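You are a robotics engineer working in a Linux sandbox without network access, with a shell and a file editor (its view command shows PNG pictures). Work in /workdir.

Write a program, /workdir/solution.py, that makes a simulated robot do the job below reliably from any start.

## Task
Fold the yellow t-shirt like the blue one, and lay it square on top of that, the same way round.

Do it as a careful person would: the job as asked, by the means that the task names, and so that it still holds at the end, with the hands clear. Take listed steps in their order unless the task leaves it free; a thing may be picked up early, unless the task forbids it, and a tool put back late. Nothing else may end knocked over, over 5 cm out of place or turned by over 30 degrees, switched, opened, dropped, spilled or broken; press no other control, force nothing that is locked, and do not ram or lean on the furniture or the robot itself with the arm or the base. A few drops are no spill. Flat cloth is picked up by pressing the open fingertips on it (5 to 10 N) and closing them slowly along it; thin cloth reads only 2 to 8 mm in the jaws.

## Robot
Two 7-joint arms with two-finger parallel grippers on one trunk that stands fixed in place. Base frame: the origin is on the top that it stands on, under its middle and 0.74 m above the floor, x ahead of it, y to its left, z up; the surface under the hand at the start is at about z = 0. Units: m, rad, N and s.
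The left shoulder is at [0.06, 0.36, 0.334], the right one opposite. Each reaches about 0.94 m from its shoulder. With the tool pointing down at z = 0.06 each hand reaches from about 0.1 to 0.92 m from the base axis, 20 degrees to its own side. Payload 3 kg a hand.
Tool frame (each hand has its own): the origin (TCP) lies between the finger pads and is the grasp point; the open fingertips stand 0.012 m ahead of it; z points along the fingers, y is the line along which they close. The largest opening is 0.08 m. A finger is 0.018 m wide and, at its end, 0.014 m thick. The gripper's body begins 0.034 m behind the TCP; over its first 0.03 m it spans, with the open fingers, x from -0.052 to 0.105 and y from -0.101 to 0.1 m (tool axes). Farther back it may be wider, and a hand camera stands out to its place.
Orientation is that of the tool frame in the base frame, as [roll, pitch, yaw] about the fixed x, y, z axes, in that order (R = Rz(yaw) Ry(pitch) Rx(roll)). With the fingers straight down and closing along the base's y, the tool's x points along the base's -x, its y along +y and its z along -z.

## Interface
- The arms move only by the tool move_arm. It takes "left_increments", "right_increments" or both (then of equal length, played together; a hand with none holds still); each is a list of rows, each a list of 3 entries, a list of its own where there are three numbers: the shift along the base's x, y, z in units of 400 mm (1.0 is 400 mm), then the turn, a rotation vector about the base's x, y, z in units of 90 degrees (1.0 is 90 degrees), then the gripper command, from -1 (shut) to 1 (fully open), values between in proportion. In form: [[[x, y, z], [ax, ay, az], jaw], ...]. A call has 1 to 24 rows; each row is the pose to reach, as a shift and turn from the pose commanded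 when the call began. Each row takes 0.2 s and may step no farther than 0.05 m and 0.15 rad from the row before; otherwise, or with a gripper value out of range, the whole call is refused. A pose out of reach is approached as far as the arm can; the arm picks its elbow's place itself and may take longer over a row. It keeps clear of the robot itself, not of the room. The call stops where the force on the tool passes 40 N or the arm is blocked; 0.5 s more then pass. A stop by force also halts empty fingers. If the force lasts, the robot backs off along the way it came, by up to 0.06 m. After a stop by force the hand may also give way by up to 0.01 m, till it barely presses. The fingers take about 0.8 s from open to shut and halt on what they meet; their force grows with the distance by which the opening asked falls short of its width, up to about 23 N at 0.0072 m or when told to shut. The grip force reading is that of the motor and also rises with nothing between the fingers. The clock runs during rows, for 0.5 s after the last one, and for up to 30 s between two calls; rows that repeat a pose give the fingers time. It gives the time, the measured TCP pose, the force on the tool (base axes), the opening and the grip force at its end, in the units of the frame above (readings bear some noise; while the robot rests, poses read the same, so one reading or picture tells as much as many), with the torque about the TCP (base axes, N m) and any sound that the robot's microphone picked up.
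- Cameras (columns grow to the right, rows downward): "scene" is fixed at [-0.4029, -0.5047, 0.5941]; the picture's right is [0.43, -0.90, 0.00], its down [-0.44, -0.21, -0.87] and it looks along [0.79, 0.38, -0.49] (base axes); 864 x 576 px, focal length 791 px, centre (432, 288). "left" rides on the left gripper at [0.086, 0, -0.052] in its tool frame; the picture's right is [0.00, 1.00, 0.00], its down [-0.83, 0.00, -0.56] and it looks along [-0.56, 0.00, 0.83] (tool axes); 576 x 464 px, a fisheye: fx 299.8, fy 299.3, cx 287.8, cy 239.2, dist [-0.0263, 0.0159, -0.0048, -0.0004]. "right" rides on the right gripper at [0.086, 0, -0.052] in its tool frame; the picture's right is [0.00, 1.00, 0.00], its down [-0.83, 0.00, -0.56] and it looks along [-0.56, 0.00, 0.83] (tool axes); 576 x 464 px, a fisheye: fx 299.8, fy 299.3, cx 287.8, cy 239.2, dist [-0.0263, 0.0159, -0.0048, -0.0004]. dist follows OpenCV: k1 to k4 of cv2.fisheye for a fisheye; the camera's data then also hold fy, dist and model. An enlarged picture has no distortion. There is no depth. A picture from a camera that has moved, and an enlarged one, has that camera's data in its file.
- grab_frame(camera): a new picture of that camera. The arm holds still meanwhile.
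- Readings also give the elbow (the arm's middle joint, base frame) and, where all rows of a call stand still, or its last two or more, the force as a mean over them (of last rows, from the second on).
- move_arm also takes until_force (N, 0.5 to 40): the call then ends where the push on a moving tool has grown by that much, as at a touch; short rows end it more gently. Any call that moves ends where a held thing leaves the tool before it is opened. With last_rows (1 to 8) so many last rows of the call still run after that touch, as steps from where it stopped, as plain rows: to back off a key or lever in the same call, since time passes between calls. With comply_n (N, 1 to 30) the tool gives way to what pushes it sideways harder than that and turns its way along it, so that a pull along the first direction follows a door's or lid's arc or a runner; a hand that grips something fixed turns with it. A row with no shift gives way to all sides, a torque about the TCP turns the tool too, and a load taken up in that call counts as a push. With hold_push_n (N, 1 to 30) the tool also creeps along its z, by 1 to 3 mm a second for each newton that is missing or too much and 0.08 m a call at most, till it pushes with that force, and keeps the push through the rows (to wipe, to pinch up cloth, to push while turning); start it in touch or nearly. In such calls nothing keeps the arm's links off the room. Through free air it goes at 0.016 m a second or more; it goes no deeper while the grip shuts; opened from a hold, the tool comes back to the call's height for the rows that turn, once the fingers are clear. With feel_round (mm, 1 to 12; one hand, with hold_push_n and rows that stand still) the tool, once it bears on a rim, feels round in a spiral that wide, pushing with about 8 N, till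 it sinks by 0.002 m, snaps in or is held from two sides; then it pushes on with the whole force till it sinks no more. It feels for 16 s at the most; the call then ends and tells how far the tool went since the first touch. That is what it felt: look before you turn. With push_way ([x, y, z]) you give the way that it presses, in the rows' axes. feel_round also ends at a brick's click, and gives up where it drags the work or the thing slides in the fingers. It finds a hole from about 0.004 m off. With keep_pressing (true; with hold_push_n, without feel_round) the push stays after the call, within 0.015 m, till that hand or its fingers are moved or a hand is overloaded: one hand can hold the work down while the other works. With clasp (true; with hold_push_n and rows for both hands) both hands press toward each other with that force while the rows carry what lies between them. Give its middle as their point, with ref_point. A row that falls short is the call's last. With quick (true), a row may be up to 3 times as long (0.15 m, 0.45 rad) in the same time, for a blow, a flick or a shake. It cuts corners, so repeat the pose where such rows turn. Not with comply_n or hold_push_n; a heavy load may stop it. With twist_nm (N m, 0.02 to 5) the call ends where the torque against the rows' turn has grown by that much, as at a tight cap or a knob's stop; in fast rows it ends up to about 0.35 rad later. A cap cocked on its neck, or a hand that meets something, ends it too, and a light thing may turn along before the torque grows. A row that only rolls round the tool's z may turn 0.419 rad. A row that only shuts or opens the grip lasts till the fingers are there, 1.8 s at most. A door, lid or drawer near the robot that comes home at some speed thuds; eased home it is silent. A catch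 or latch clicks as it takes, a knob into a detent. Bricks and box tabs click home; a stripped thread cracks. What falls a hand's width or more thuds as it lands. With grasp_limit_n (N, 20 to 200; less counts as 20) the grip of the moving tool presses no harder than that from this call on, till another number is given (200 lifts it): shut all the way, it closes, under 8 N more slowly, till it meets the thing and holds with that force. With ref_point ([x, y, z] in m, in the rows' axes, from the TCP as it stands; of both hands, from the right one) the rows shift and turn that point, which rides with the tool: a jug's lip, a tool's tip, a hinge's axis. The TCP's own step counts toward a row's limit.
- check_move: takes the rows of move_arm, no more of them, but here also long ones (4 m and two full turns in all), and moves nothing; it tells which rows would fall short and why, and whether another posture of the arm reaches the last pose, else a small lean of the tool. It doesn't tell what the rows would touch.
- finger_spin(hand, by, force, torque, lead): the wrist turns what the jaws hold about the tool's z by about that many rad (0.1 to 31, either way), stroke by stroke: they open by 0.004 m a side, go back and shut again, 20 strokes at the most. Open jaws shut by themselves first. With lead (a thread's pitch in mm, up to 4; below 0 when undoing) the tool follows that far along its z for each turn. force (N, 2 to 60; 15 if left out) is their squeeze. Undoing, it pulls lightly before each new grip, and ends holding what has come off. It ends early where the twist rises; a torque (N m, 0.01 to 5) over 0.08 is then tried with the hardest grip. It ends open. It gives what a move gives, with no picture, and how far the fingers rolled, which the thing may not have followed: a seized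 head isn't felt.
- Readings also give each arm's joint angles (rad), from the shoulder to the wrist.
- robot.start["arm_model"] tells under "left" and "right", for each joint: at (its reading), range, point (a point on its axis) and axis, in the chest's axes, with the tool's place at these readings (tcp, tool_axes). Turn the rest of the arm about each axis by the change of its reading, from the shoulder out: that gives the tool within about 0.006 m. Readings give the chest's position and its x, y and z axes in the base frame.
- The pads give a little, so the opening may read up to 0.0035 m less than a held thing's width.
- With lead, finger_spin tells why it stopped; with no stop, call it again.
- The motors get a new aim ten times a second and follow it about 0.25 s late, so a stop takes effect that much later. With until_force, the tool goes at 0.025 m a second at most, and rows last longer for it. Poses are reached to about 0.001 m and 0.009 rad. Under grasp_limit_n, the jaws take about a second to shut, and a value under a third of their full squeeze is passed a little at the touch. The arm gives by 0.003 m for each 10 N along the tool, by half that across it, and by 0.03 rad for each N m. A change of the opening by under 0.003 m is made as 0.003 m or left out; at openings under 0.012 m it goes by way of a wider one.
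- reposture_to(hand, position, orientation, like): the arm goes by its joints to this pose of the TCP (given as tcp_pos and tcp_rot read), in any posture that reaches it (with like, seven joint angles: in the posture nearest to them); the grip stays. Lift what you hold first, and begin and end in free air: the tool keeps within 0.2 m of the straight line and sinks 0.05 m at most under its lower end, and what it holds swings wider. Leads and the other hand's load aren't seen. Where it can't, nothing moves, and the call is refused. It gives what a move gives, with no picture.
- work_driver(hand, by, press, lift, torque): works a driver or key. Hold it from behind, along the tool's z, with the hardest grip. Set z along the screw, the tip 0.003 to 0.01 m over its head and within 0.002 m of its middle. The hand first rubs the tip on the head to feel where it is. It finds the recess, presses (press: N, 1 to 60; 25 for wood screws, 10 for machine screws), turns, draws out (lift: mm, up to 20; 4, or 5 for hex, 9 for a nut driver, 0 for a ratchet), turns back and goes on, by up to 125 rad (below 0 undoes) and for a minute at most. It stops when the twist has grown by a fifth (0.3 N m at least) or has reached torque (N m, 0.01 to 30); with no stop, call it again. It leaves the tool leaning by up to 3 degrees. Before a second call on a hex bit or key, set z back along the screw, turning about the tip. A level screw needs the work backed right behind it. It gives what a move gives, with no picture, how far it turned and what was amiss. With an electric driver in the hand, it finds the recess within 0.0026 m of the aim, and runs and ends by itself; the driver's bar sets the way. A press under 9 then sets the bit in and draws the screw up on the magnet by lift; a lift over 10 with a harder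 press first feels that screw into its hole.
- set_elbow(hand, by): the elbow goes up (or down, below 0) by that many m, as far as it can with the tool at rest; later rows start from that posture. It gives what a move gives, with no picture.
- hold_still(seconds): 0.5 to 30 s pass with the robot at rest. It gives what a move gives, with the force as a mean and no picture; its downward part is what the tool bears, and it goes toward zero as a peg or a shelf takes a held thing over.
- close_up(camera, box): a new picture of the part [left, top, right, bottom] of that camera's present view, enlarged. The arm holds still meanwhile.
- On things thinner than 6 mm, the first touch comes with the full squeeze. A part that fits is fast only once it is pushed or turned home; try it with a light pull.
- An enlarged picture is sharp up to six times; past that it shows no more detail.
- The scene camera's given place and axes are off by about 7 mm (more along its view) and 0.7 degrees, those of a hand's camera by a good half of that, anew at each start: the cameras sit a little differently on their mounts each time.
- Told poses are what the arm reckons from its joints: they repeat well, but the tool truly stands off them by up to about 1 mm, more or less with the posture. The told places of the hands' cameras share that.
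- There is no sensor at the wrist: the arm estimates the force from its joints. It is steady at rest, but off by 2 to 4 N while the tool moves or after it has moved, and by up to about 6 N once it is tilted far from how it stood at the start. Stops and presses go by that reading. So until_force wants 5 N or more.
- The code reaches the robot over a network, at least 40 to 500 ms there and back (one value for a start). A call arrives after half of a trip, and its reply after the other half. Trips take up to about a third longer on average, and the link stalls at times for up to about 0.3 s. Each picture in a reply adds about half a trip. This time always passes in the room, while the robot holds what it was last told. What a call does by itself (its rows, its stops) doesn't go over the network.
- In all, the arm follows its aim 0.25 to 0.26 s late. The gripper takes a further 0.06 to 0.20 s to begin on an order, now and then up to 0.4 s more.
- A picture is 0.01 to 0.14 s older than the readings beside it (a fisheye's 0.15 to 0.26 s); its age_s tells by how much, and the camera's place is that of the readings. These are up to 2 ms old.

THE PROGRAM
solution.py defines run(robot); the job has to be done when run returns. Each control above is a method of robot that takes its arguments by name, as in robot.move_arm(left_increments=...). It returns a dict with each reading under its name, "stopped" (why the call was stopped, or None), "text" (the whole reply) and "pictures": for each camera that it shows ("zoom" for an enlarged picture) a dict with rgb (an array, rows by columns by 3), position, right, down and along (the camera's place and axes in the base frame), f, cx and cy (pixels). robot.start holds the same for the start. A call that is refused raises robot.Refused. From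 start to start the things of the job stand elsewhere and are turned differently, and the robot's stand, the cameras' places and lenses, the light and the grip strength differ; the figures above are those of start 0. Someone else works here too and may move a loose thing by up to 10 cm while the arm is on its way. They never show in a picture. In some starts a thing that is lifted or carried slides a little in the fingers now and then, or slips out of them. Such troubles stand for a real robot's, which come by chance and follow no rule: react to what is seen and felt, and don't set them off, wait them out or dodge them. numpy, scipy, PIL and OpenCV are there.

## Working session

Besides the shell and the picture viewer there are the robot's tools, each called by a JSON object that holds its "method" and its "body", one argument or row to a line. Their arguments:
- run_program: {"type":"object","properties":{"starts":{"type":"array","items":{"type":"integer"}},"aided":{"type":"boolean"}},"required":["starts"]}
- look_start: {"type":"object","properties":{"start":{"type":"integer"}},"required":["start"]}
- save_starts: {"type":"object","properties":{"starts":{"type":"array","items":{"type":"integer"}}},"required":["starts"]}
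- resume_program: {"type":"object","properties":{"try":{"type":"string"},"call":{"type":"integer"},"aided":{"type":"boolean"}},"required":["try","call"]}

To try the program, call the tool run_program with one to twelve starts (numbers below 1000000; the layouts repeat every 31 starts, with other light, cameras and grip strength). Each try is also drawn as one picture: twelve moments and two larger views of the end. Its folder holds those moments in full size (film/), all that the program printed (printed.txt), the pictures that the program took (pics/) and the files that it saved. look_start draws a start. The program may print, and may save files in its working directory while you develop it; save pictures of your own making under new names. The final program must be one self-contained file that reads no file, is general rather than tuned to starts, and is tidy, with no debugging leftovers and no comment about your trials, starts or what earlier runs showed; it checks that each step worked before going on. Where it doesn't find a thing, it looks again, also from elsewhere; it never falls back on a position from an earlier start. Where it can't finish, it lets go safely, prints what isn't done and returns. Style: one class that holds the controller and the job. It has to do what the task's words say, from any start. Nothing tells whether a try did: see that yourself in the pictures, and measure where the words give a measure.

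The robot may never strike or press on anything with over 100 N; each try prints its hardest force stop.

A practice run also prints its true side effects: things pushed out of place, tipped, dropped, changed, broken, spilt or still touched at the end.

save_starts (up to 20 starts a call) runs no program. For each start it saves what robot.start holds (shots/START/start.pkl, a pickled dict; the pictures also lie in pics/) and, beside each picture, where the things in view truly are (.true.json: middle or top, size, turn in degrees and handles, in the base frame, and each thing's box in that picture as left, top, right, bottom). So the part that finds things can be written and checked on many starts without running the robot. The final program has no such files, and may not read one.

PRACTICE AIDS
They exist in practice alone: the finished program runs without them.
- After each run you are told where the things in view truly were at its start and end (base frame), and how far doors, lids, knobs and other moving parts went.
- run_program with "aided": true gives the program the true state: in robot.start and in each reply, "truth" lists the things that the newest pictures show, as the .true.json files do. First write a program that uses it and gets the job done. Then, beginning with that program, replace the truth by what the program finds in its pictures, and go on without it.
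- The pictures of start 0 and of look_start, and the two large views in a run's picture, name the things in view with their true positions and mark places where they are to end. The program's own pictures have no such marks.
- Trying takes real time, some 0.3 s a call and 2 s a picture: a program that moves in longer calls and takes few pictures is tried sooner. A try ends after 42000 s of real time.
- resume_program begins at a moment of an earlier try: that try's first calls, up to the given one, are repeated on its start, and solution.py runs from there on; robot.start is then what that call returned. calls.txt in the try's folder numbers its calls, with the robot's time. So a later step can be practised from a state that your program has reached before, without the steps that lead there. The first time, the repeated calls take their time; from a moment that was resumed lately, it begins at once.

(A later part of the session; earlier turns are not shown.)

```bash
cd /workdir; cat src/30_cloth.py
```

```text
    # ------------------------------------------------------------ hands at work

    def at(self, hand, place, height, yaw=None, tilt=0.0, opening=None):
        """A pose for a hand; yaw and opening stay as they are unless given."""
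        now = self.pose[hand]
        return np.array([*place[:2], height, now[3] if yaw is None else yaw, tilt, 0.0,
                         now[6] if opening is None else opening])

    def go(self, route, stiffness, step=0.045):
        """Plan and follow a route whose poses have the same stiffness for both hands."""
        self.follow(self.clear([(route, stiffness)]), step)

    def clear(self, options, detour=False):
        """The planned form of the first easy one of some routes, or else of the easiest."""
        least, best = np.inf, None
        for route, stiffness in options:
            cost, eased = self.plan(route, {h: stiffness for h in route}, detour)
            if cost < least:
                least, best = cost, eased
            if least < 1.2 * len(route) ** 2:
                break
        if best is None:
            raise NoWay("no clear way for the arms")
        return best

    def reach(self, hand, place):
        """How awkward a place on the table is for a hand: 0 where it is neither too near nor too far."""
        radius = np.linalg.norm(np.asarray(place) - self.shoulder(hand), axis=-1)
        crowding = 0.24 - np.linalg.norm(np.asarray(place) - self.shoulder(OTHER[hand]), axis=-1)
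        return np.maximum(0, np.maximum.reduce([0.33 - radius, radius - 0.77, crowding]))

    def between(self, hand, first, last):
        """A pose halfway between two, turned much like the lower one, that keeps away from the hand's shoulder."""
        pose = (first + last) / 2
        pose[3] += 0.35 * (last[3] - first[3]) * np.sign(first[2] - last[2])
        arm = pose[:2] - self.shoulder(hand)
        pose[:2] += unit(arm) * max(0, 0.4 - np.linalg.norm(arm))
        return pose

    def park(self, over=None):
        """Raise both hands to look down, each at its half of the table or one of them at a place; gives that hand."""
        low, high = self.walls[2:] + [0.16, -0.16]
        places, near = {h: (0.38, 0.34 * SIDE[h]) for h in HANDS}, None
        if over is not None:
            near = HANDS[int(over[1] < np.clip(0, low + 0.42, high - 0.42))]
            places[near] = (np.clip(over[0] + 0.03, 0.36, 0.42), np.clip(over[1], low, high))
            places[OTHER[near]] = (0.38, -SIDE[near] * max(0.34, 0.42 - SIDE[near] * over[1]))
        route = {}
        for h, pose in self.pose.items():
            risen = np.r_[pose[:2], max(pose[2], min(pose[2] + 0.05, 0.14)), pose[3:]]
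            end = self.at(h, places[h], 0.52, yaw=0.0, tilt=0.35, opening=0.08)
            if np.abs(end - pose).max() > 0.025:
                route[h] = [risen, self.between(h, risen, end), end]
        stiffness = [HOLDING, LOOSE, AIMING]
        options = [(route, stiffness)]
        if len(route) == 2:
            options += [({h: poses[:1] * 2 + poses[1:] if h == late else poses + poses[-1:] for h, poses in route.items()},
                         [HOLDING, LOOSE, LOOSE, AIMING]) for late in HANDS]
        if route:
            self.follow(self.clear(options))
        for h in HANDS:
            if abs(self.state[h + "_joint angles"][2]) > 0.5:
                self.straighten(h, self.pose[h])
        return near

    def straighten(self, hand, pose):
        """Go to a pose by the joints, with the elbow upright."""
        turn = heading(pose[:2] - self.shoulder(hand)) * -SIDE[hand]
        orientation = Rotation.from_matrix(tool_axes(pose[3:6])).as_euler("xyz")
        try:
            self.read(self.robot.reposture_to(hand=hand, position=pose[:3].tolist(), orientation=orientation.tolist(),
                                              like=[turn, -0.4, 0, 2.0, 0, 2.0, turn]))
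        except self.robot.Refused:
            pass

    def approach(self, options, sliding=False):
        """The route for the best of some options, each of them the hands' grips and ways onward (x, y, z, turn)."""
        routes = []
        for grips, ways in options:
            route = {}
            for h, grip in grips.items():
                yaw = heading(grip.out) + np.pi / 2
                route[h] = [self.at(h, grip.place, height, yaw, opening=grip.gap)
                            for height in (max(grip.level, PILE_TOP) + 0.05, grip.level + TIP + 0.004)]
                route[h] += [self.at(h, row, row[2], yaw + row[3], opening=grip.gap * sliding) for row in ways.get(h, ())]
            routes.append((route, [LOOSE, HOLDING, PINCHING] + [PINCHING if sliding else HOLDING] * (len(route[h]) - 2)))
        try:
            return self.clear(routes, detour=True)
        except NoWay:
            if any(self.holds(h) for h in HANDS):
                raise
            self.park()
            return self.clear(routes, detour=True)

    def press(self, route, push=7.0):
        """Go down an approach, and lower the open fingertips till they bear on the cloth."""
        self.follow({h: poses[:2] for h, poses in route.items()})
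        idle = {h: self.state[h + "_ft_force"][2] for h in route}
        shares = np.linspace(0, 1, 7)[1:, None]
        goals = {h: poses[2] + [0, 0, 0.002, 0, 0, 0, 0] for h, poses in route.items()}
        touched = self.send({h: self.pose[h] + shares * (goals[h] - self.pose[h]) for h in route}, until_force=8)["stopped"]
        if max(self.pose[h][2] - goals[h][2] for h in route) > 0.016:
            raise Trouble("something stands under a hand")
        drops = {h: 0.001 if touched else 0.0048 for h in route}
        for _ in range(8):
            self.send({h: self.pose[h] - np.outer([0.6, 1.0], [0, 0, drop, 0, 0, 0, 0]) for h, drop in drops.items()})
            pushes = {h: self.state[h + "_ft_force"][2] - idle[h] for h in route}
            self.trace("press", z=np.array([self.pose[h][2] for h in route]) * 1000, push=np.array(list(pushes.values())))
            drops = {h: np.clip((push - now) * 0.0003, -0.003, 0.003) for h, now in pushes.items()
                     if not 0.7 * push <= now <= 1.6 * push}
            if not drops:
                return

    def either_hand(self, grip, way):
        """The options for one hand's work, the hand that reaches better first."""
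        places = np.vstack([grip.place, way[:, :2]])
        hands = sorted(HANDS, key=lambda h: self.reach(h, places).max() - 0.02 * SIDE[h] * places[:, 1].mean())
        return [({h: grip}, {h: way}) for h in hands]

    def take(self, *options):
        """Pinch the cloth as in the best of the options; gives the poses of the ways onward."""
        route = self.approach(options)
        grips = next(grips for grips, _ in options if grips.keys() == route.keys()
                     and all(np.allclose(grips[h].place, route[h][1, :2]) for h in grips))
        self.press(route)
        rows, share = {}, np.array([0.2, 0.4, 0.6, 0.8, 1.0, 1.0])
        for h, grip in grips.items():
            rows[h] = np.tile(self.pose[h], (len(share), 1))
            rows[h][:, 6] *= 1 - share
            rows[h][:, :2] -= np.outer(np.minimum(share, 0.85) * (grip.gap / 2 if grip.anchored else 0.003), grip.out)
        if self.send(rows)["stopped"]:
            self.release(grips, 0.0)
        self.trace("pinched")
        if not all(self.holds(h) for h in grips):
            raise Trouble("a pinch came up empty")
        return {h: poses[3:] for h, poses in route.items()}

    def slide(self, box, goal, level, push):
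        """Set a hand's open fingertips on the folded shirt, and slide and turn it from where it lies to a goal."""
        turn, options = wrap(goal.heading - box.heading), []
        for h, shift in product(HANDS, (0.0, 0.025, 0.05, -0.03)):
            offset = shift * unit((box.middle + goal.middle) / 2 - self.shoulder(h))
            way = np.array([(*(box.middle + share * (goal.middle - box.middle) + axes_of((share - 0.5) * turn) @ offset),
                             level + TIP + 0.002, share * turn) for share in np.linspace(0, 1, 4)])
            arm = min(way[:, :2] - self.shoulder(h), key=np.linalg.norm)
            grip = Grip(way[0, :2], along(heading(arm) + (np.pi - turn) / 2), 0.08, level)
            options.append((self.reach(h, way[:, :2]).max() + 0.3 * abs(shift), {h: grip}, {h: way[1:]}))
        route = self.approach([option[1:] for option in sorted(options, key=lambda option: option[0])[:5]], sliding=True)
        self.press(route, push)
        for h, poses in route.items():
            poses[:, 2] = self.pose[h][2]
            self.follow({h: poses[3:]}, 0.022)
        self.trace("state")
        self.shirt_at = goal.middle

    def holds(self, hand):
        return self.opening[hand] == 0 and 0.0008 < self.state[hand + "_width"] < 0.025

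    def release(self, hands, opening=0.04):
        self.send({h: np.r_[self.pose[h][:6], opening][None] for h in hands})

    @staticmethod
    def and_off(way):
        """A way with one more row, 4 cm on and 3 cm up, for the hand to leave by."""
        way = np.array(way)
        return np.vstack([way, way[-1] + [*(0.04 * unit(way[-1, :2] - way[-3, :2])), 0.03, 0]])

    def put(self, route, step=0.025):
        """Follow a route, and open the jaws on its last leg, so that the pinched edge falls forward."""
        self.follow({h: poses[:-1] for h, poses in route.items()}, step)
        shares = np.tile([0, 0, 0.1, 0.45, 0.8, 1.0], (7, 1)).T
        shares[:, 2] **= 3
        rows = {h: self.pose[h] + shares * np.clip(poses[-1] - poses[-2], -0.15, 0.15) for h, poses in route.items()}
        self.send({h: np.column_stack([poses[:, :6], np.full(len(poses), 0.025)]) for h, poses in rows.items()})

    def let_go(self):
        """Bring whatever hangs from the hands down to the table, and open them."""
        high = sorted((h for h in HANDS if self.holds(h) and self.pose[h][2] > 0.1), key=lambda h: abs(self.pose[h][1]))
        for h in HANDS:
            if self.opening[h] < 0.02 and h not in high[:1]:
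                self.release([h])
        for h in high[:1]:
            spot = self.free_spot()
            try:
                self.go({h: [self.at(h, spot, max(self.pose[h][2], 0.3)), self.at(h, spot - [0.04, 0], 0.08)]}, [LOOSE] * 2)
            except Trouble:
                pass
            self.shirt_at = self.pose[h][:2]
            self.release([h])

    def free_spot(self):
        """A free place on the table that both hands reach well."""
        spots = np.column_stack([np.full(41, 0.38), np.linspace(-0.2, 0.2, 41)])
        return spots[np.argmax(np.minimum(self.room_at(spots), 0.15) - 0.2 * np.abs(spots[:, 1]))]

    def stretch(self):
        """Draw the hands apart till the cloth between them is taut; gives their distance without the stretch."""
        hand = min(HANDS, key=lambda h: abs(self.pose[h][1]))
        way = unit(self.pose[hand][:3] - self.pose[OTHER[hand]][:3])
        reply = self.send({hand: self.pose[hand] + np.outer(np.arange(1, 9) * 0.02, np.r_[way, 0, 0, 0, 0])},
                          until_force=5)
        self.trace("state", span=np.linalg.norm(self.pose["left"][:3] - self.pose["right"][:3]))
        if not (reply["stopped"] and all(self.holds(h) for h in HANDS)):
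            raise Trouble("the cloth did not come taut")
        return 0.92 * np.linalg.norm(self.pose["left"][:3] - self.pose["right"][:3])

    def find_spot(self, span, cloth, wanted=()):
        """Where to lay cloth held by two hands: their middle and the heading in which it trails away from them.

        cloth lists its points, and wanted those that both hands should reach, as distance outward and to the left."""
        x, y, angle = (g.ravel() for g in np.meshgrid(np.arange(0.16, 0.4, 0.01), np.arange(-0.6, 0.6, 0.01),
                                                      np.arange(-0.3, 0.31, 0.1)))
        out = along(angle).T

        def place(outward, left):
            return np.column_stack([x, y]) + outward * out + left * left_of(out)

        cost = 0.02 * np.abs(angle) + 0.01 * np.abs(y) - 0.1 * np.minimum(x, 0.3)
        far, right, left = self.table
        for point in cloth:
            points = place(*point)
            loose = point[0] > 0.25 and self.walls[1] > far + 0.1
            cost += np.maximum(0, 0.035 - self.room_at(points))
            cost += np.maximum(0, points[:, 0] - far + 0.03) * (0.3 if loose else 1.5)
        for h in HANDS:
            end, start = (place(outward, SIDE[h] * span / 2) for outward in (0.02, 0.32))
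            near, wide = (np.linalg.norm(points - self.shoulder(h), axis=1) for points in (end, start))
            cost += 0.3 * self.reach(h, end) + np.maximum(0, 0.25 - near) + 0.5 * np.maximum(0, wide - 0.72)
            cost += 0.3 * np.maximum(0, start[:, 0] - self.walls[1] + 0.1)
            cost += 2 * np.maximum(0, np.maximum(end[:, 1] - left, right - end[:, 1]) + 0.09)
            cost += sum(0.4 * self.reach(h, place(*point)) for point in wanted)
        best = np.argmin(cost)
        self.trace("spot", x=x[best], y=y[best], angle=angle[best], cost=cost[best])
        return np.array([x[best], y[best]]), angle[best]

    def laying(self, spot, span, depth, turn):
        """The hands' way, as rows of x, y, z, turn, that hangs cloth free and trails it onto the table at a spot."""
        middle, angle = spot
        first = min(depth + 0.06, self.walls[1] - 0.08 - middle[0] - abs(np.sin(angle)) * span / 2)
        stations = [(first - 0.02, depth + 0.07), (first, depth + 0.01), (first - 0.07, depth - 0.035), (0.05, 0.04),
                    (0.02, 0.018)]
        return {h: [(*(middle + axes_of(angle) @ [outward, SIDE[h] * span / 2]), height, turn)
                    for outward, height in stations] for h in HANDS}

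    def lay(self, spot, span, depth):
        """Lay down what the two hands hold, and let go."""
        turn = wrap(spot[1] + np.pi / 2 - heading(self.pose["left"][:2] - self.pose["right"][:2]))
        way = self.laying(spot, span, depth, turn)
        route = {h: [self.at(h, row, row[2], self.pose[h][3] + row[3]) for row in way[h]] for h in HANDS}
        self.set_down(self.clear([(route, [stiffness] * 5) for stiffness in (HOLDING, LOOSE)]))

    def set_down(self, route):
        self.follow({h: poses[:-4] for h, poses in route.items()}, 0.04)
        self.trace("hanging")
        self.follow({h: poses[-4:] for h, poses in route.items()}, 0.03)
        self.release(route)
```

```bash
cd /workdir; cat src/40_job.py
```

```text
    # ---------------------------------------------------------------- looking

    def survey(self):
        """Find the pile and the shirt, from other places too if need be, and map the table."""
        for over in (None, (0.4, 0.1), (0.3, 0.55), (0.3, -0.55)):
            self.park(over)
            pictures = {h: self.photo(h) for h in HANDS}
            shirt = self.yellow(np.where(MAP[..., 1:] > 0, *(self.top_view(pictures[h], 0.01) for h in HANDS)))
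            piles = [(abs(pile.middle[1] - self.pose[h][1]), pile) for h in HANDS if (pile := self.find_pile(pictures[h]))]
            if piles:
                self.pile = min(piles, key=lambda found: found[0])[1]
            if shirt.any() and (piles or self.pile and self.beyond(self.pile, MAP[shirt]).min() < 0):
                self.shirt_at = MAP[shirt].mean(0)
                self.map_table(pictures)
                self.trace("survey", table=self.table, walls=self.walls, pile=np.hstack(self.pile), shirt=self.shirt_at)
                return
        raise Trouble("the yellow shirt or the blue one is not to be seen")

    def close_look(self, place):
        """A sharp picture from above a place."""
        hand = self.park(place)
        self.trace("look", hand=hand)
        return self.robot.close_up(camera=hand, box=[108, 20, 468, 380])["pictures"]["zoom"]

    def look(self, height=0.004):
        """A sharp picture of the shirt, and its patch on the map."""
        for _ in range(3):
            picture, expected = self.close_look(self.shirt_at), self.shirt_at
            view = self.top_view(picture, height)
            mask = self.yellow(view)
            self.trace("view", view=view)
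            if not mask.any():
                self.survey()
                continue
            self.shirt_at = MAP[mask].mean(0)
            if np.linalg.norm(self.shirt_at - expected) < 0.1:
                return picture, mask
        raise Trouble("the shirt is not to be seen whole")

    def within(self, mask, point, inset):
        """The point of a patch nearest to one given that lies inset from its rim and clear of the table's edge."""
        points = MAP[(ndimage.distance_transform_edt(mask) * CELL >= inset) & (MAP[..., 0] < self.table[0] - 0.025)]
        if not len(points):
            raise Trouble("no part of the shirt lies where it can be pinched")
        return points[np.argmin(np.linalg.norm(points - point, axis=1))]

    def corner_near(self, mask, point, way):
        """The shirt's corner that points that way near a point."""
        near = mask & (np.linalg.norm(MAP - point, axis=2) < 0.045) & (MAP[..., 0] < self.table[0])
        return self.tip_of(near, way)[0] if near.any() else point

    # ------------------------------------------------------------ spreading out

    def hang_length(self, hand):
        """How far the shirt hangs below a hand, as the other hand's camera sees it."""
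        picture, top = self.photo(OTHER[hand]), self.pose[hand][:3]
        across = np.r_[left_of(unit(top[:2] - picture["position"][:2])), 0]
        drop, aside = np.meshgrid(np.arange(0, top[2] + 0.03, CELL), np.arange(-0.2, 0.2, CELL), indexing="ij")
        mask = self.yellow(self.sample(picture, top + aside[..., None] * across - drop[..., None] * [0, 0, 1]))
        if not mask.any():
            raise Trouble("the shirt does not hang from the hand")
        return min(drop[mask].max(), 0.5)

    def take_lowest(self, hand):
        """Let the shirt hang from a hand, trail its lowest end onto the table and pinch that with the other hand."""
        other, side, spot = OTHER[hand], SIDE[hand], self.free_spot()
        held, idle = self.pose[hand], self.pose[other]
        watch = self.at(other, spot + [0.02, -side * 0.3], 0.34, side * np.pi / 2, tilt=-0.3, opening=0.08)
        aside = self.at(other, (max(idle[0], 0.36), -side * max(-side * idle[1], -side * watch[1])), max(idle[2], 0.32))
        yaw = np.clip(held[3] * -side, 0.0, 2.0) * -side
        self.go({hand: [self.at(hand, 0.7 * held[:2] + 0.3 * spot, max(0.3, held[2])), self.at(hand, spot, 0.55, yaw)],
                 other: [aside, watch]}, [LOOSE, HOLDING])
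        length = self.hang_length(hand)
        self.trace("state", length=length)
        self.go({hand: [self.at(hand, spot, min(length + 0.02, 0.54)),
                        self.at(hand, spot + [0.03, side * 0.25], max(length - 0.21, 0.1))],
                 other: [self.at(other, spot + [0.02, -side * 0.26], 0.32, tilt=0.0),
                         self.at(other, spot + [0.02, -side * 0.07], 0.24, tilt=0.25)]}, [LOOSE, HOLDING], 0.035)
        view = self.top_view(self.photo(other), 0.004)
        mask = self.yellow(view) & (np.linalg.norm(MAP - spot, axis=2) < 0.2)
        if not mask.any():
            raise Trouble("the shirt's end did not reach the table")
        tip, out = self.tip_of(mask, [0, -side])
        self.trace("tip", view=view, points=[tip])
        self.take(({other: Grip(tip - 0.018 * out, left_of(out), 0.04, anchored=False)}, {}))
        return length

    def hand_over_hand(self, hand, from_corner):
        """Work on to a cuff and the opposite hem corner, and lay the shirt down from those."""
        for turn in range(6):
            if self.take_lowest(hand) > 0.42 and (turn or from_corner):
                middle = 1.5 * self.free_spot()[1]
                self.go({h: [self.at(h, self.pose[h], 0.15 + self.pose[h][2] / 2),
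                             self.at(h, (0.42, middle + SIDE[h] * 0.2), 0.37)] for h in HANDS}, [LOOSE, HOLDING])
                span = self.stretch()
                if span > 0.43:
                    cloth = [(0, left) for left in (-span / 2, -0.1, 0, 0.1, span / 2)] + [(0.23, -0.1), (0.23, 0.1)]
                    spot = self.find_spot(span, cloth, [(0.26, 0)])
                    self.lay(spot, span - 0.01, 0.26)
                    self.shirt_at = spot[0] + 0.1 * along(spot[1])
                    return
            self.release([hand], 0.07)
            hand = OTHER[hand]
        raise Trouble("the shirt does not come to hang by its corners")

    def shake_out(self):
        """Pick the shirt up by any end and get it by two opposite corners."""
        self.survey()
        _, mask = self.look(0.012)
        neck = max((1, -1), key=lambda neck: -abs(self.side_spot(neck)[0][1] + 0.2 * neck))
        inside = self.beyond(self.pile, MAP)
        if (mask & (inside < -0.05)).any():
            place = self.within(mask, self.pile.middle, 0.005)
            grips = [Grip(place, along(self.pile.heading + turn), 0.05, PILE_TOP + 0.006, False) for turn in (0, 1.57)]
        else:
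            tips = (self.tip_of(mask & (inside > 0.02), along(angle)) for angle in np.arange(0, 6.2, 0.5))
            grips = [Grip(self.within(mask, tip - 0.02 * out, 0.005), left_of(out), 0.05, 0.002, False) for tip, out in tips]

        def cost(option):
            hand, grip = option
            return (self.reach(hand, grip.place) + max(0, 0.06 - self.room_at(grip.place)[0]) - 0.02 * neck * SIDE[hand]
                    + max(0, grip.place[0] - self.table[0] + 0.05) + 0.01 * self.chance.random())

        taken = self.take(*(({hand: grip}, {}) for hand, grip in sorted(product(HANDS, grips), key=cost)[:6]))
        self.hand_over_hand(*taken, from_corner=False)

    def side_spot(self, neck):
        """The spot for the shirt laid down from one side, with its neck to the left (1) or right (-1)."""
        body = [(outward, neck * left) for outward in (0, 0.22) for left in (-0.19, -0.1, 0, 0.1, 0.2)]
        return self.find_spot(0.35, body + [(0.3, neck * 0.11)])

    def turn_over(self, shoulder, hem, span=None):
        """Lift the shirt by a shoulder and the hem on that side, and trail it down with that side nearest.

        Without a span, the distance for the hands is found by feel."""
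        neck = np.sign(shoulder.place[1] - hem.place[1])
        grips = dict(zip(HANDS, (shoulder, hem)[::int(neck)]))
        spot = self.side_spot(neck)
        apart = grips["left"].place - grips["right"].place
        turn = wrap(spot[1] + np.pi / 2 - heading(apart))
        way = self.laying(spot, span or min(np.linalg.norm(apart), 0.34), 0.3 if span else 0.34, turn)
        for h in HANDS:
            way[h].insert(0, (*(0.6 * grips[h].place + 0.4 * np.array(way[h][0][:2])), 0.2, 0.4 * turn))
        route = self.take((grips, way))
        if span:
            self.set_down(route)
        else:
            self.follow({h: poses[:2] for h, poses in route.items()})
            self.lay(spot, self.stretch(), 0.34)
        self.shirt_at = spot[0] + 0.13 * along(spot[1])

    def shoulder_grip(self, lie, mask):
        return Grip(self.within(mask, lie.collar + [0.045, 0.103] @ lie.frame, 0.012), lie.frame[1], 0.04, anchored=False)

    def open_out(self):
        """From the slanting lie, lift the far shoulder and its hem corner; the neck is to end where both hands reach it."""
        for _ in range(3):
            self.survey()
            _, mask = self.look()
            lie = self.fit_slanting(mask)
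            self.trace("slanting", shape=lie.shape, error=lie.error, lines=[lie.corners])
            if lie.error > 0.012 or abs(lie.shape[4]) > 0.6 or lie.shape[5] < 0.6:
                break
            tip, out = self.tip_of(mask, unit(lie.corners[0] - lie.corners[-1]))
            hem = Grip(tip - 0.013 * out, left_of(out), 0.04, anchored=False)
            neck = np.sign(lie.collar[1] - tip[1])
            if neck * self.side_spot(neck)[0][1] < 0.11:
                self.turn_over(self.shoulder_grip(lie, mask), hem)
                return
            hand = HANDS[int(neck < 0)]
            self.take(({hand: hem}, {}))
            self.hand_over_hand(hand, from_corner=True)
        raise Mess("the shirt does not lie spread between its corners")

    def lay_flat(self):
        """Turn the shirt over till it lies flat on its face with the near side folded in; gives how it lies."""
        for _ in range(6):
            picture, mask = self.look()
            lie = self.fit_flat(mask)
            front = self.neckline(picture, lie.collar, lie.frame, 0.004, (0.3, 1.45))[0]
            near_top, near_hem, _, far_hem, near_length, far_length, _, _ = lie.shape
            self.trace("lie", shape=lie.shape, error=lie.error, front=front, lines=[lie.corners])
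            if lie.error > 0.014:
                break
            clean = lie.error < 0.006 and min(near_length, far_length) > 0.385
            if clean and front < 0.62 and 0.075 < near_top < 0.112 and 0.2 < near_hem + far_hem < 0.255:
                return lie, mask
            shoulder, out = self.shoulder_grip(lie, mask), unit(lie.corners[1] - lie.corners[0])
            corner = self.corner_near(mask, lie.corners[1], out + lie.frame[0])
            hem = self.within(mask, corner - 0.048 * out - 0.014 * lie.frame[0], 0.011)
            span = np.clip(np.linalg.norm(shoulder.place - hem), 0.345, 0.36) + 0.005 if clean else None
            self.trace("grips", points=[shoulder.place, hem])
            self.turn_over(shoulder, Grip(hem, out, 0.04, anchored=False), span)
        raise Mess("the shirt does not come to lie flat")

    # ------------------------------------------------------------------ folding

    def fold_side(self):
        """With the shirt flat on its face, fold the far hem corner and sleeve in to the blue shirt's width."""
        lie, mask = self.lay_flat()
        down = unit(lie.corners[0] - lie.corners[-1])
        out = left_of(down) * np.sign(lie.frame[1] @ left_of(down))
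        top = lie.collar + [0.03, np.clip(WIDTHS[0] - lie.shape[0], 0.085, 0.1)] @ lie.frame
        crease = unit(lie.corners[0] + WIDTHS[1] * out - top)
        out = unit(out - (out @ crease) * crease)
        corner = self.corner_near(mask, lie.corners[1], out + down)
        pair = [Grip(self.within(mask, lie.corners[4], 0.016), out, 0.032),
                Grip(self.within(mask, corner - 0.009 * out - 0.014 * down, 0.006), out, 0.032)]
        grips, way = dict(zip(HANDS, sorted(pair, key=lambda grip: -grip.place[1]))), {}
        for h, grip in grips.items():
            held = grip.place - grip.gap / 2 * out
            radius = (held - top) @ out
            height = 0.028 if grip is pair[0] else 0.022
            way[h] = self.and_off([(*(held - (radius * (1 - c) + 0.006 * (c < 0)) * out), height + s * max(radius, 0.02), 0)
                                   for c, s in ((0.55, 0.55), (0.0, 0.9), (-0.65, 0.55), (-1.0, 0.0))])
        self.trace("fold", points=[g.place for g in pair], lines=[[top, top + 0.4 * crease]])
        self.put(self.take((grips, way)))
        self.collar = heading(-down)

    def tuck_in(self):
        """Fold in what still sticks out at the strip's sides; gives the strip and its patch."""
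        for _ in range(4):
            _, mask = self.look(0.006)
            strip = self.fit_box(mask, self.collar)
            rim, across = self.outline(mask), along(strip.heading + np.pi / 2)
            aside = (rim - strip.middle) @ across
            tip, over = rim[np.argmax(np.abs(aside))], np.abs(aside).max() - strip.width / 2
            self.trace("strip", box=np.hstack(strip), over=over, lines=[self.rim_of(strip)])
            if not (0.38 < strip.length < 0.45 and 0.155 < strip.width < 0.21):
                break
            if over < 0.015:
                return strip, mask
            out = across * np.sign((tip - strip.middle) @ across)
            grip = Grip(self.within(mask, tip - 0.011 * out, 0.008), out, 0.032)
            held = grip.place - 0.016 * out
            travel = (held - strip.middle) @ out - strip.width / 2 + np.clip(1.7 * over, 0.04, 0.09)
            way = self.and_off([(*(held - share * travel * out), 0.033 + rise * travel, 0)
                                for share, rise in ((0.15, 0.2), (0.45, 0.35), (0.8, 0.2), (1.0, 0.0))])
            self.put(self.take(*self.either_hand(grip, way)))
        raise Mess("the shirt's sides are not folded in neatly")

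    def fold_in_half(self):
        """Carry the strip's shoulders over to its hem, having drawn it in till both hands reach that far."""
        strip, mask = self.tuck_in()
        out = along(strip.heading)
        across = left_of(out) * np.sign(-out[1])
        depth, side = MAP[mask] @ out, MAP[mask] @ across
        last, first = np.percentile(depth, [1, 99.8])
        lines = np.percentile(side[np.abs(depth - first + 0.06) < 0.015], [1, 99]) + [0.02, -0.02]
        shoulders = [depth[np.abs(side - line) < 0.006].max() for line in lines]
        hem_ends = np.percentile(side[depth < last + 0.05], [1, 99])
        hem = last * out + hem_ends.mean() * across
        near, options = HANDS[int(hem[1] < 0)], []
        for limit, hands in product((0.27, 0.21), ((OTHER[near], near), (near, OTHER[near]))):
            pull = max(abs(hem[1]) - limit, 0.0) / abs(out[1])
            fold, grips, ways = (first + last) / 2 + pull - 0.009, {}, {}
            for h, line, shoulder in zip(hands, lines, shoulders):
                grips[h] = Grip((shoulder - 0.012) * out + line * across, out, 0.036, 0.002)
                radius = shoulder - 0.028 + pull - fold
                stations = [(radius - 0.7 * pull - 0.015, 0.075, 0), (radius - 0.045, 0.13, 0)]
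                stations += [(c * radius, 0.03 + s * radius, (1 - c) / 2)
                             for c, s in ((-0.1, 0.86), (-0.55, 0.58), (-0.9, 0.2), (-1.0, 0.0))]
                ways[h] = self.and_off([(*((fold + ahead) * out + (line + share * (hem_ends.mean() - lines.mean())) * across),
                                         height, 0) for ahead, height, share in stations])
            options.append((grips, ways))
        self.trace("half", hem=hem, length=first - last, points=[g.place for g in grips.values()])
        route = self.take(*options)
        hem += ((sum(route[h][-2, :2] - ways[h][-2, :2] for h in HANDS) / 2) @ out + pull) * out
        self.follow({h: poses[:3] for h, poses in route.items()}, 0.03)
        shift = self.hem_shift(OTHER[near], hem, out, np.ptp(hem_ends))
        self.put({h: poses[3:] + np.outer([0.6, 1, 1, 1], np.r_[shift, np.zeros(5)]) for h, poses in route.items()})
        self.shirt_at, self.collar = hem + 0.1 * out, heading(-out)

    def hem_shift(self, hand, hem, out, width):
        """How far the middle of the strip's hem lies from where it is expected."""
        view = self.top_view(self.photo(hand), 0.004)
        ahead, aside = ((MAP[self.yellow(view)] - hem) @ axes_of(heading(out))).T
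        near = (np.abs(ahead) < 0.09) & (np.abs(aside) < 0.14)
        if near.sum() < 300:
            return np.zeros(2)
        end = np.percentile(ahead[near], 3)
        sides = np.percentile(aside[near & (ahead < end + 0.05)], [1, 99])
        shift = np.clip([end, sides.mean() * (abs(np.ptp(sides) - width) < 0.02)], -0.04, 0.04)
        self.trace("hem", view=view, end=end, sides=sides, width=width, points=[hem, hem + axes_of(heading(out)) @ shift])
        return axes_of(heading(out)) @ shift

    # ----------------------------------------------------------------- stacking

    def inspect(self, level):
        """The folded shirt and its patch, having seen that it is neat and shows its collar."""
        picture, mask = self.look(level + 0.012)
        box = self.fit_box(mask, self.collar)
        self.collar = box.heading
        frame = -axes_of(box.heading).T
        front, offset = self.neckline(picture, box.middle - (box.length / 2 + 0.008) * frame[0], frame, level + 0.018)
        over, fill = self.beyond(box, self.outline(mask)).max(), mask.sum() * CELL ** 2 / (box.length * box.width)
        self.trace("packet", box=np.hstack(box), front=front, offset=offset, over=over, fill=fill, lines=[self.rim_of(box), self.rim_of(self.pile)])
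        if not (0.17 < box.length < 0.26 and 0.15 < box.width < 0.23 and over < 0.04):
            raise Mess("the shirt is not folded neatly")
        return box, mask

    def find_stage(self, box):
        """The best place beside the pile for the folded shirt to lie with a corner of its fold toward the pile."""
        found = []
        for side, bearing in product((1, -1), np.arange(0, 2 * np.pi, 0.06)):
            corner, way = np.array([-box.length, side * box.width]) / 2, along(bearing)
            ray = self.pile.middle - np.outer(np.arange(0.1, 0.3, 0.004), way)
            start = ray[np.argmax(self.beyond(self.pile, ray) > 0.05)]
            stage = box._replace(middle=start - np.linalg.norm(corner) * way, heading=bearing - heading(corner))
            turn = wrap(stage.heading - box.heading)
            rims = np.vstack([self.rim_of(box._replace(middle=box.middle + share * (stage.middle - box.middle),
                                                       heading=box.heading + share * turn)) for share in (0.4, 0.7, 1)])
            cost = 0.1 * abs(wrap(stage.heading - self.pile.heading)) + 10 * max(0, 0.025 - self.room_at(rims).min())
            cost += 2 * np.max([0, 0.06 - rims[:, 0].min(), rims[:, 0].max() - self.table[0],
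                                self.table[1] - rims[:, 1].min(), rims[:, 1].max() - self.table[2]])
            cost += 0.5 * min(self.reach(h, stage.middle) for h in HANDS) + 2 * max(0, 0.2 - np.linalg.norm(stage.middle))
            cost += 0.5 * min(self.reach(h, start) + self.reach(h, self.pile.middle + 0.11 * way) for h in HANDS)
            found.append((cost, stage))
        cost, stage = min(found, key=lambda option: option[0])
        self.trace("stages", best=np.array([[cost, *stage.middle, wrap(stage.heading - self.pile.heading)]]))
        return stage

    def climb(self, box, mask):
        """Draw the folded shirt onto the pile by the nearest corner of its fold."""
        corner = min(self.rim_of(box)[2:5:2], key=lambda point: np.linalg.norm(point - self.pile.middle))
        out = unit(corner - box.middle)
        tip = self.corner_near(mask, corner, out)
        grip = Grip(tip - 0.014 * out, out, 0.04, 0.003)
        held, onward = grip.place - 0.017 * out, unit(self.pile.middle - tip)
        end = self.pile.middle + (np.linalg.norm(held - box.middle) + 0.003) * onward
        turn = wrap(heading(onward) - heading(out))
        way = self.and_off([(*(held + 0.012 * onward), 0.06, 0), (*(held + 0.055 * onward), 0.085, turn),
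                            (*self.pile.middle, 0.078, turn), (*end, 0.066, turn)])
        self.put(self.take(*self.either_hand(grip, way)), 0.022)
        self.shirt_at = self.pile.middle

    def stack(self):
        """Slide the folded shirt up to the pile and draw it on, corner first."""
        self.survey()
        box, mask = self.inspect(0.0)
        for _ in range(3):
            stage = self.find_stage(box)
            self.slide(box, stage, 0.003, 7.0)
            self.collar = stage.heading
            self.pile = self.find_pile(self.close_look(self.pile.middle)) or self.pile
            box, mask = self.inspect(0.0)
            self.trace("staged", pile=np.hstack(self.pile), off=box.middle - stage.middle, turn=wrap(box.heading - stage.heading))
            gap = self.beyond(self.pile, self.rim_of(box)).min()
            if np.linalg.norm(box.middle - stage.middle) < 0.04 and abs(wrap(box.heading - stage.heading)) < 0.25 and gap > 0.025:
                self.climb(box, mask)
                return
        raise Trouble("the shirt does not come to lie beside the pile")

    def square_up(self):
        """Slide and turn the shirt on the pile till their edges agree."""
        for _ in range(5):
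            box, _ = self.inspect(PILE_TOP)
            shift, turn = self.pile.middle - box.middle, wrap(self.pile.heading - box.heading)
            self.trace("square", shift=shift, turn=turn)
            if np.linalg.norm(shift) > 0.09:
                raise Mess("the shirt is not on the pile")
            if np.linalg.norm(shift) < 0.009 and abs(turn) < 0.07:
                return
            self.slide(box, box._replace(middle=box.middle + shift + np.clip(0.6 * shift, -0.008, 0.008),
                                         heading=box.heading + turn + np.clip(turn, -0.2, 0.2)), PILE_TOP + 0.006, 4.5)
            self.collar = box.heading + 0.8 * turn
        raise Trouble("the shirt does not lie square on the pile")

    # ------------------------------------------------------------------ the job

    def work(self, rounds=4):
        """Go through the steps; one that fails is tried again, and a shirt out of shape is begun anew."""
        steps = (self.shake_out, self.open_out, self.fold_side, self.fold_in_half, self.stack, self.square_up)
        done = failures = 0
        while done < len(steps):
            try:
                steps[done]()
                done, failures = done + 1, 0
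            except (Trouble, self.robot.Refused) as trouble:
                self.trace("state", "TROUBLE", steps[done].__name__, trouble)
                self.let_go()
                failures += 1
                if isinstance(trouble, Mess) or failures > 2:
                    rounds -= 1
                    if not rounds:
                        print(f"Not done: the yellow shirt is not folded and laid on the blue one ({trouble}).")
                        return
                    done = failures = 0
        print("Done: the yellow shirt lies folded on the blue one.")
```

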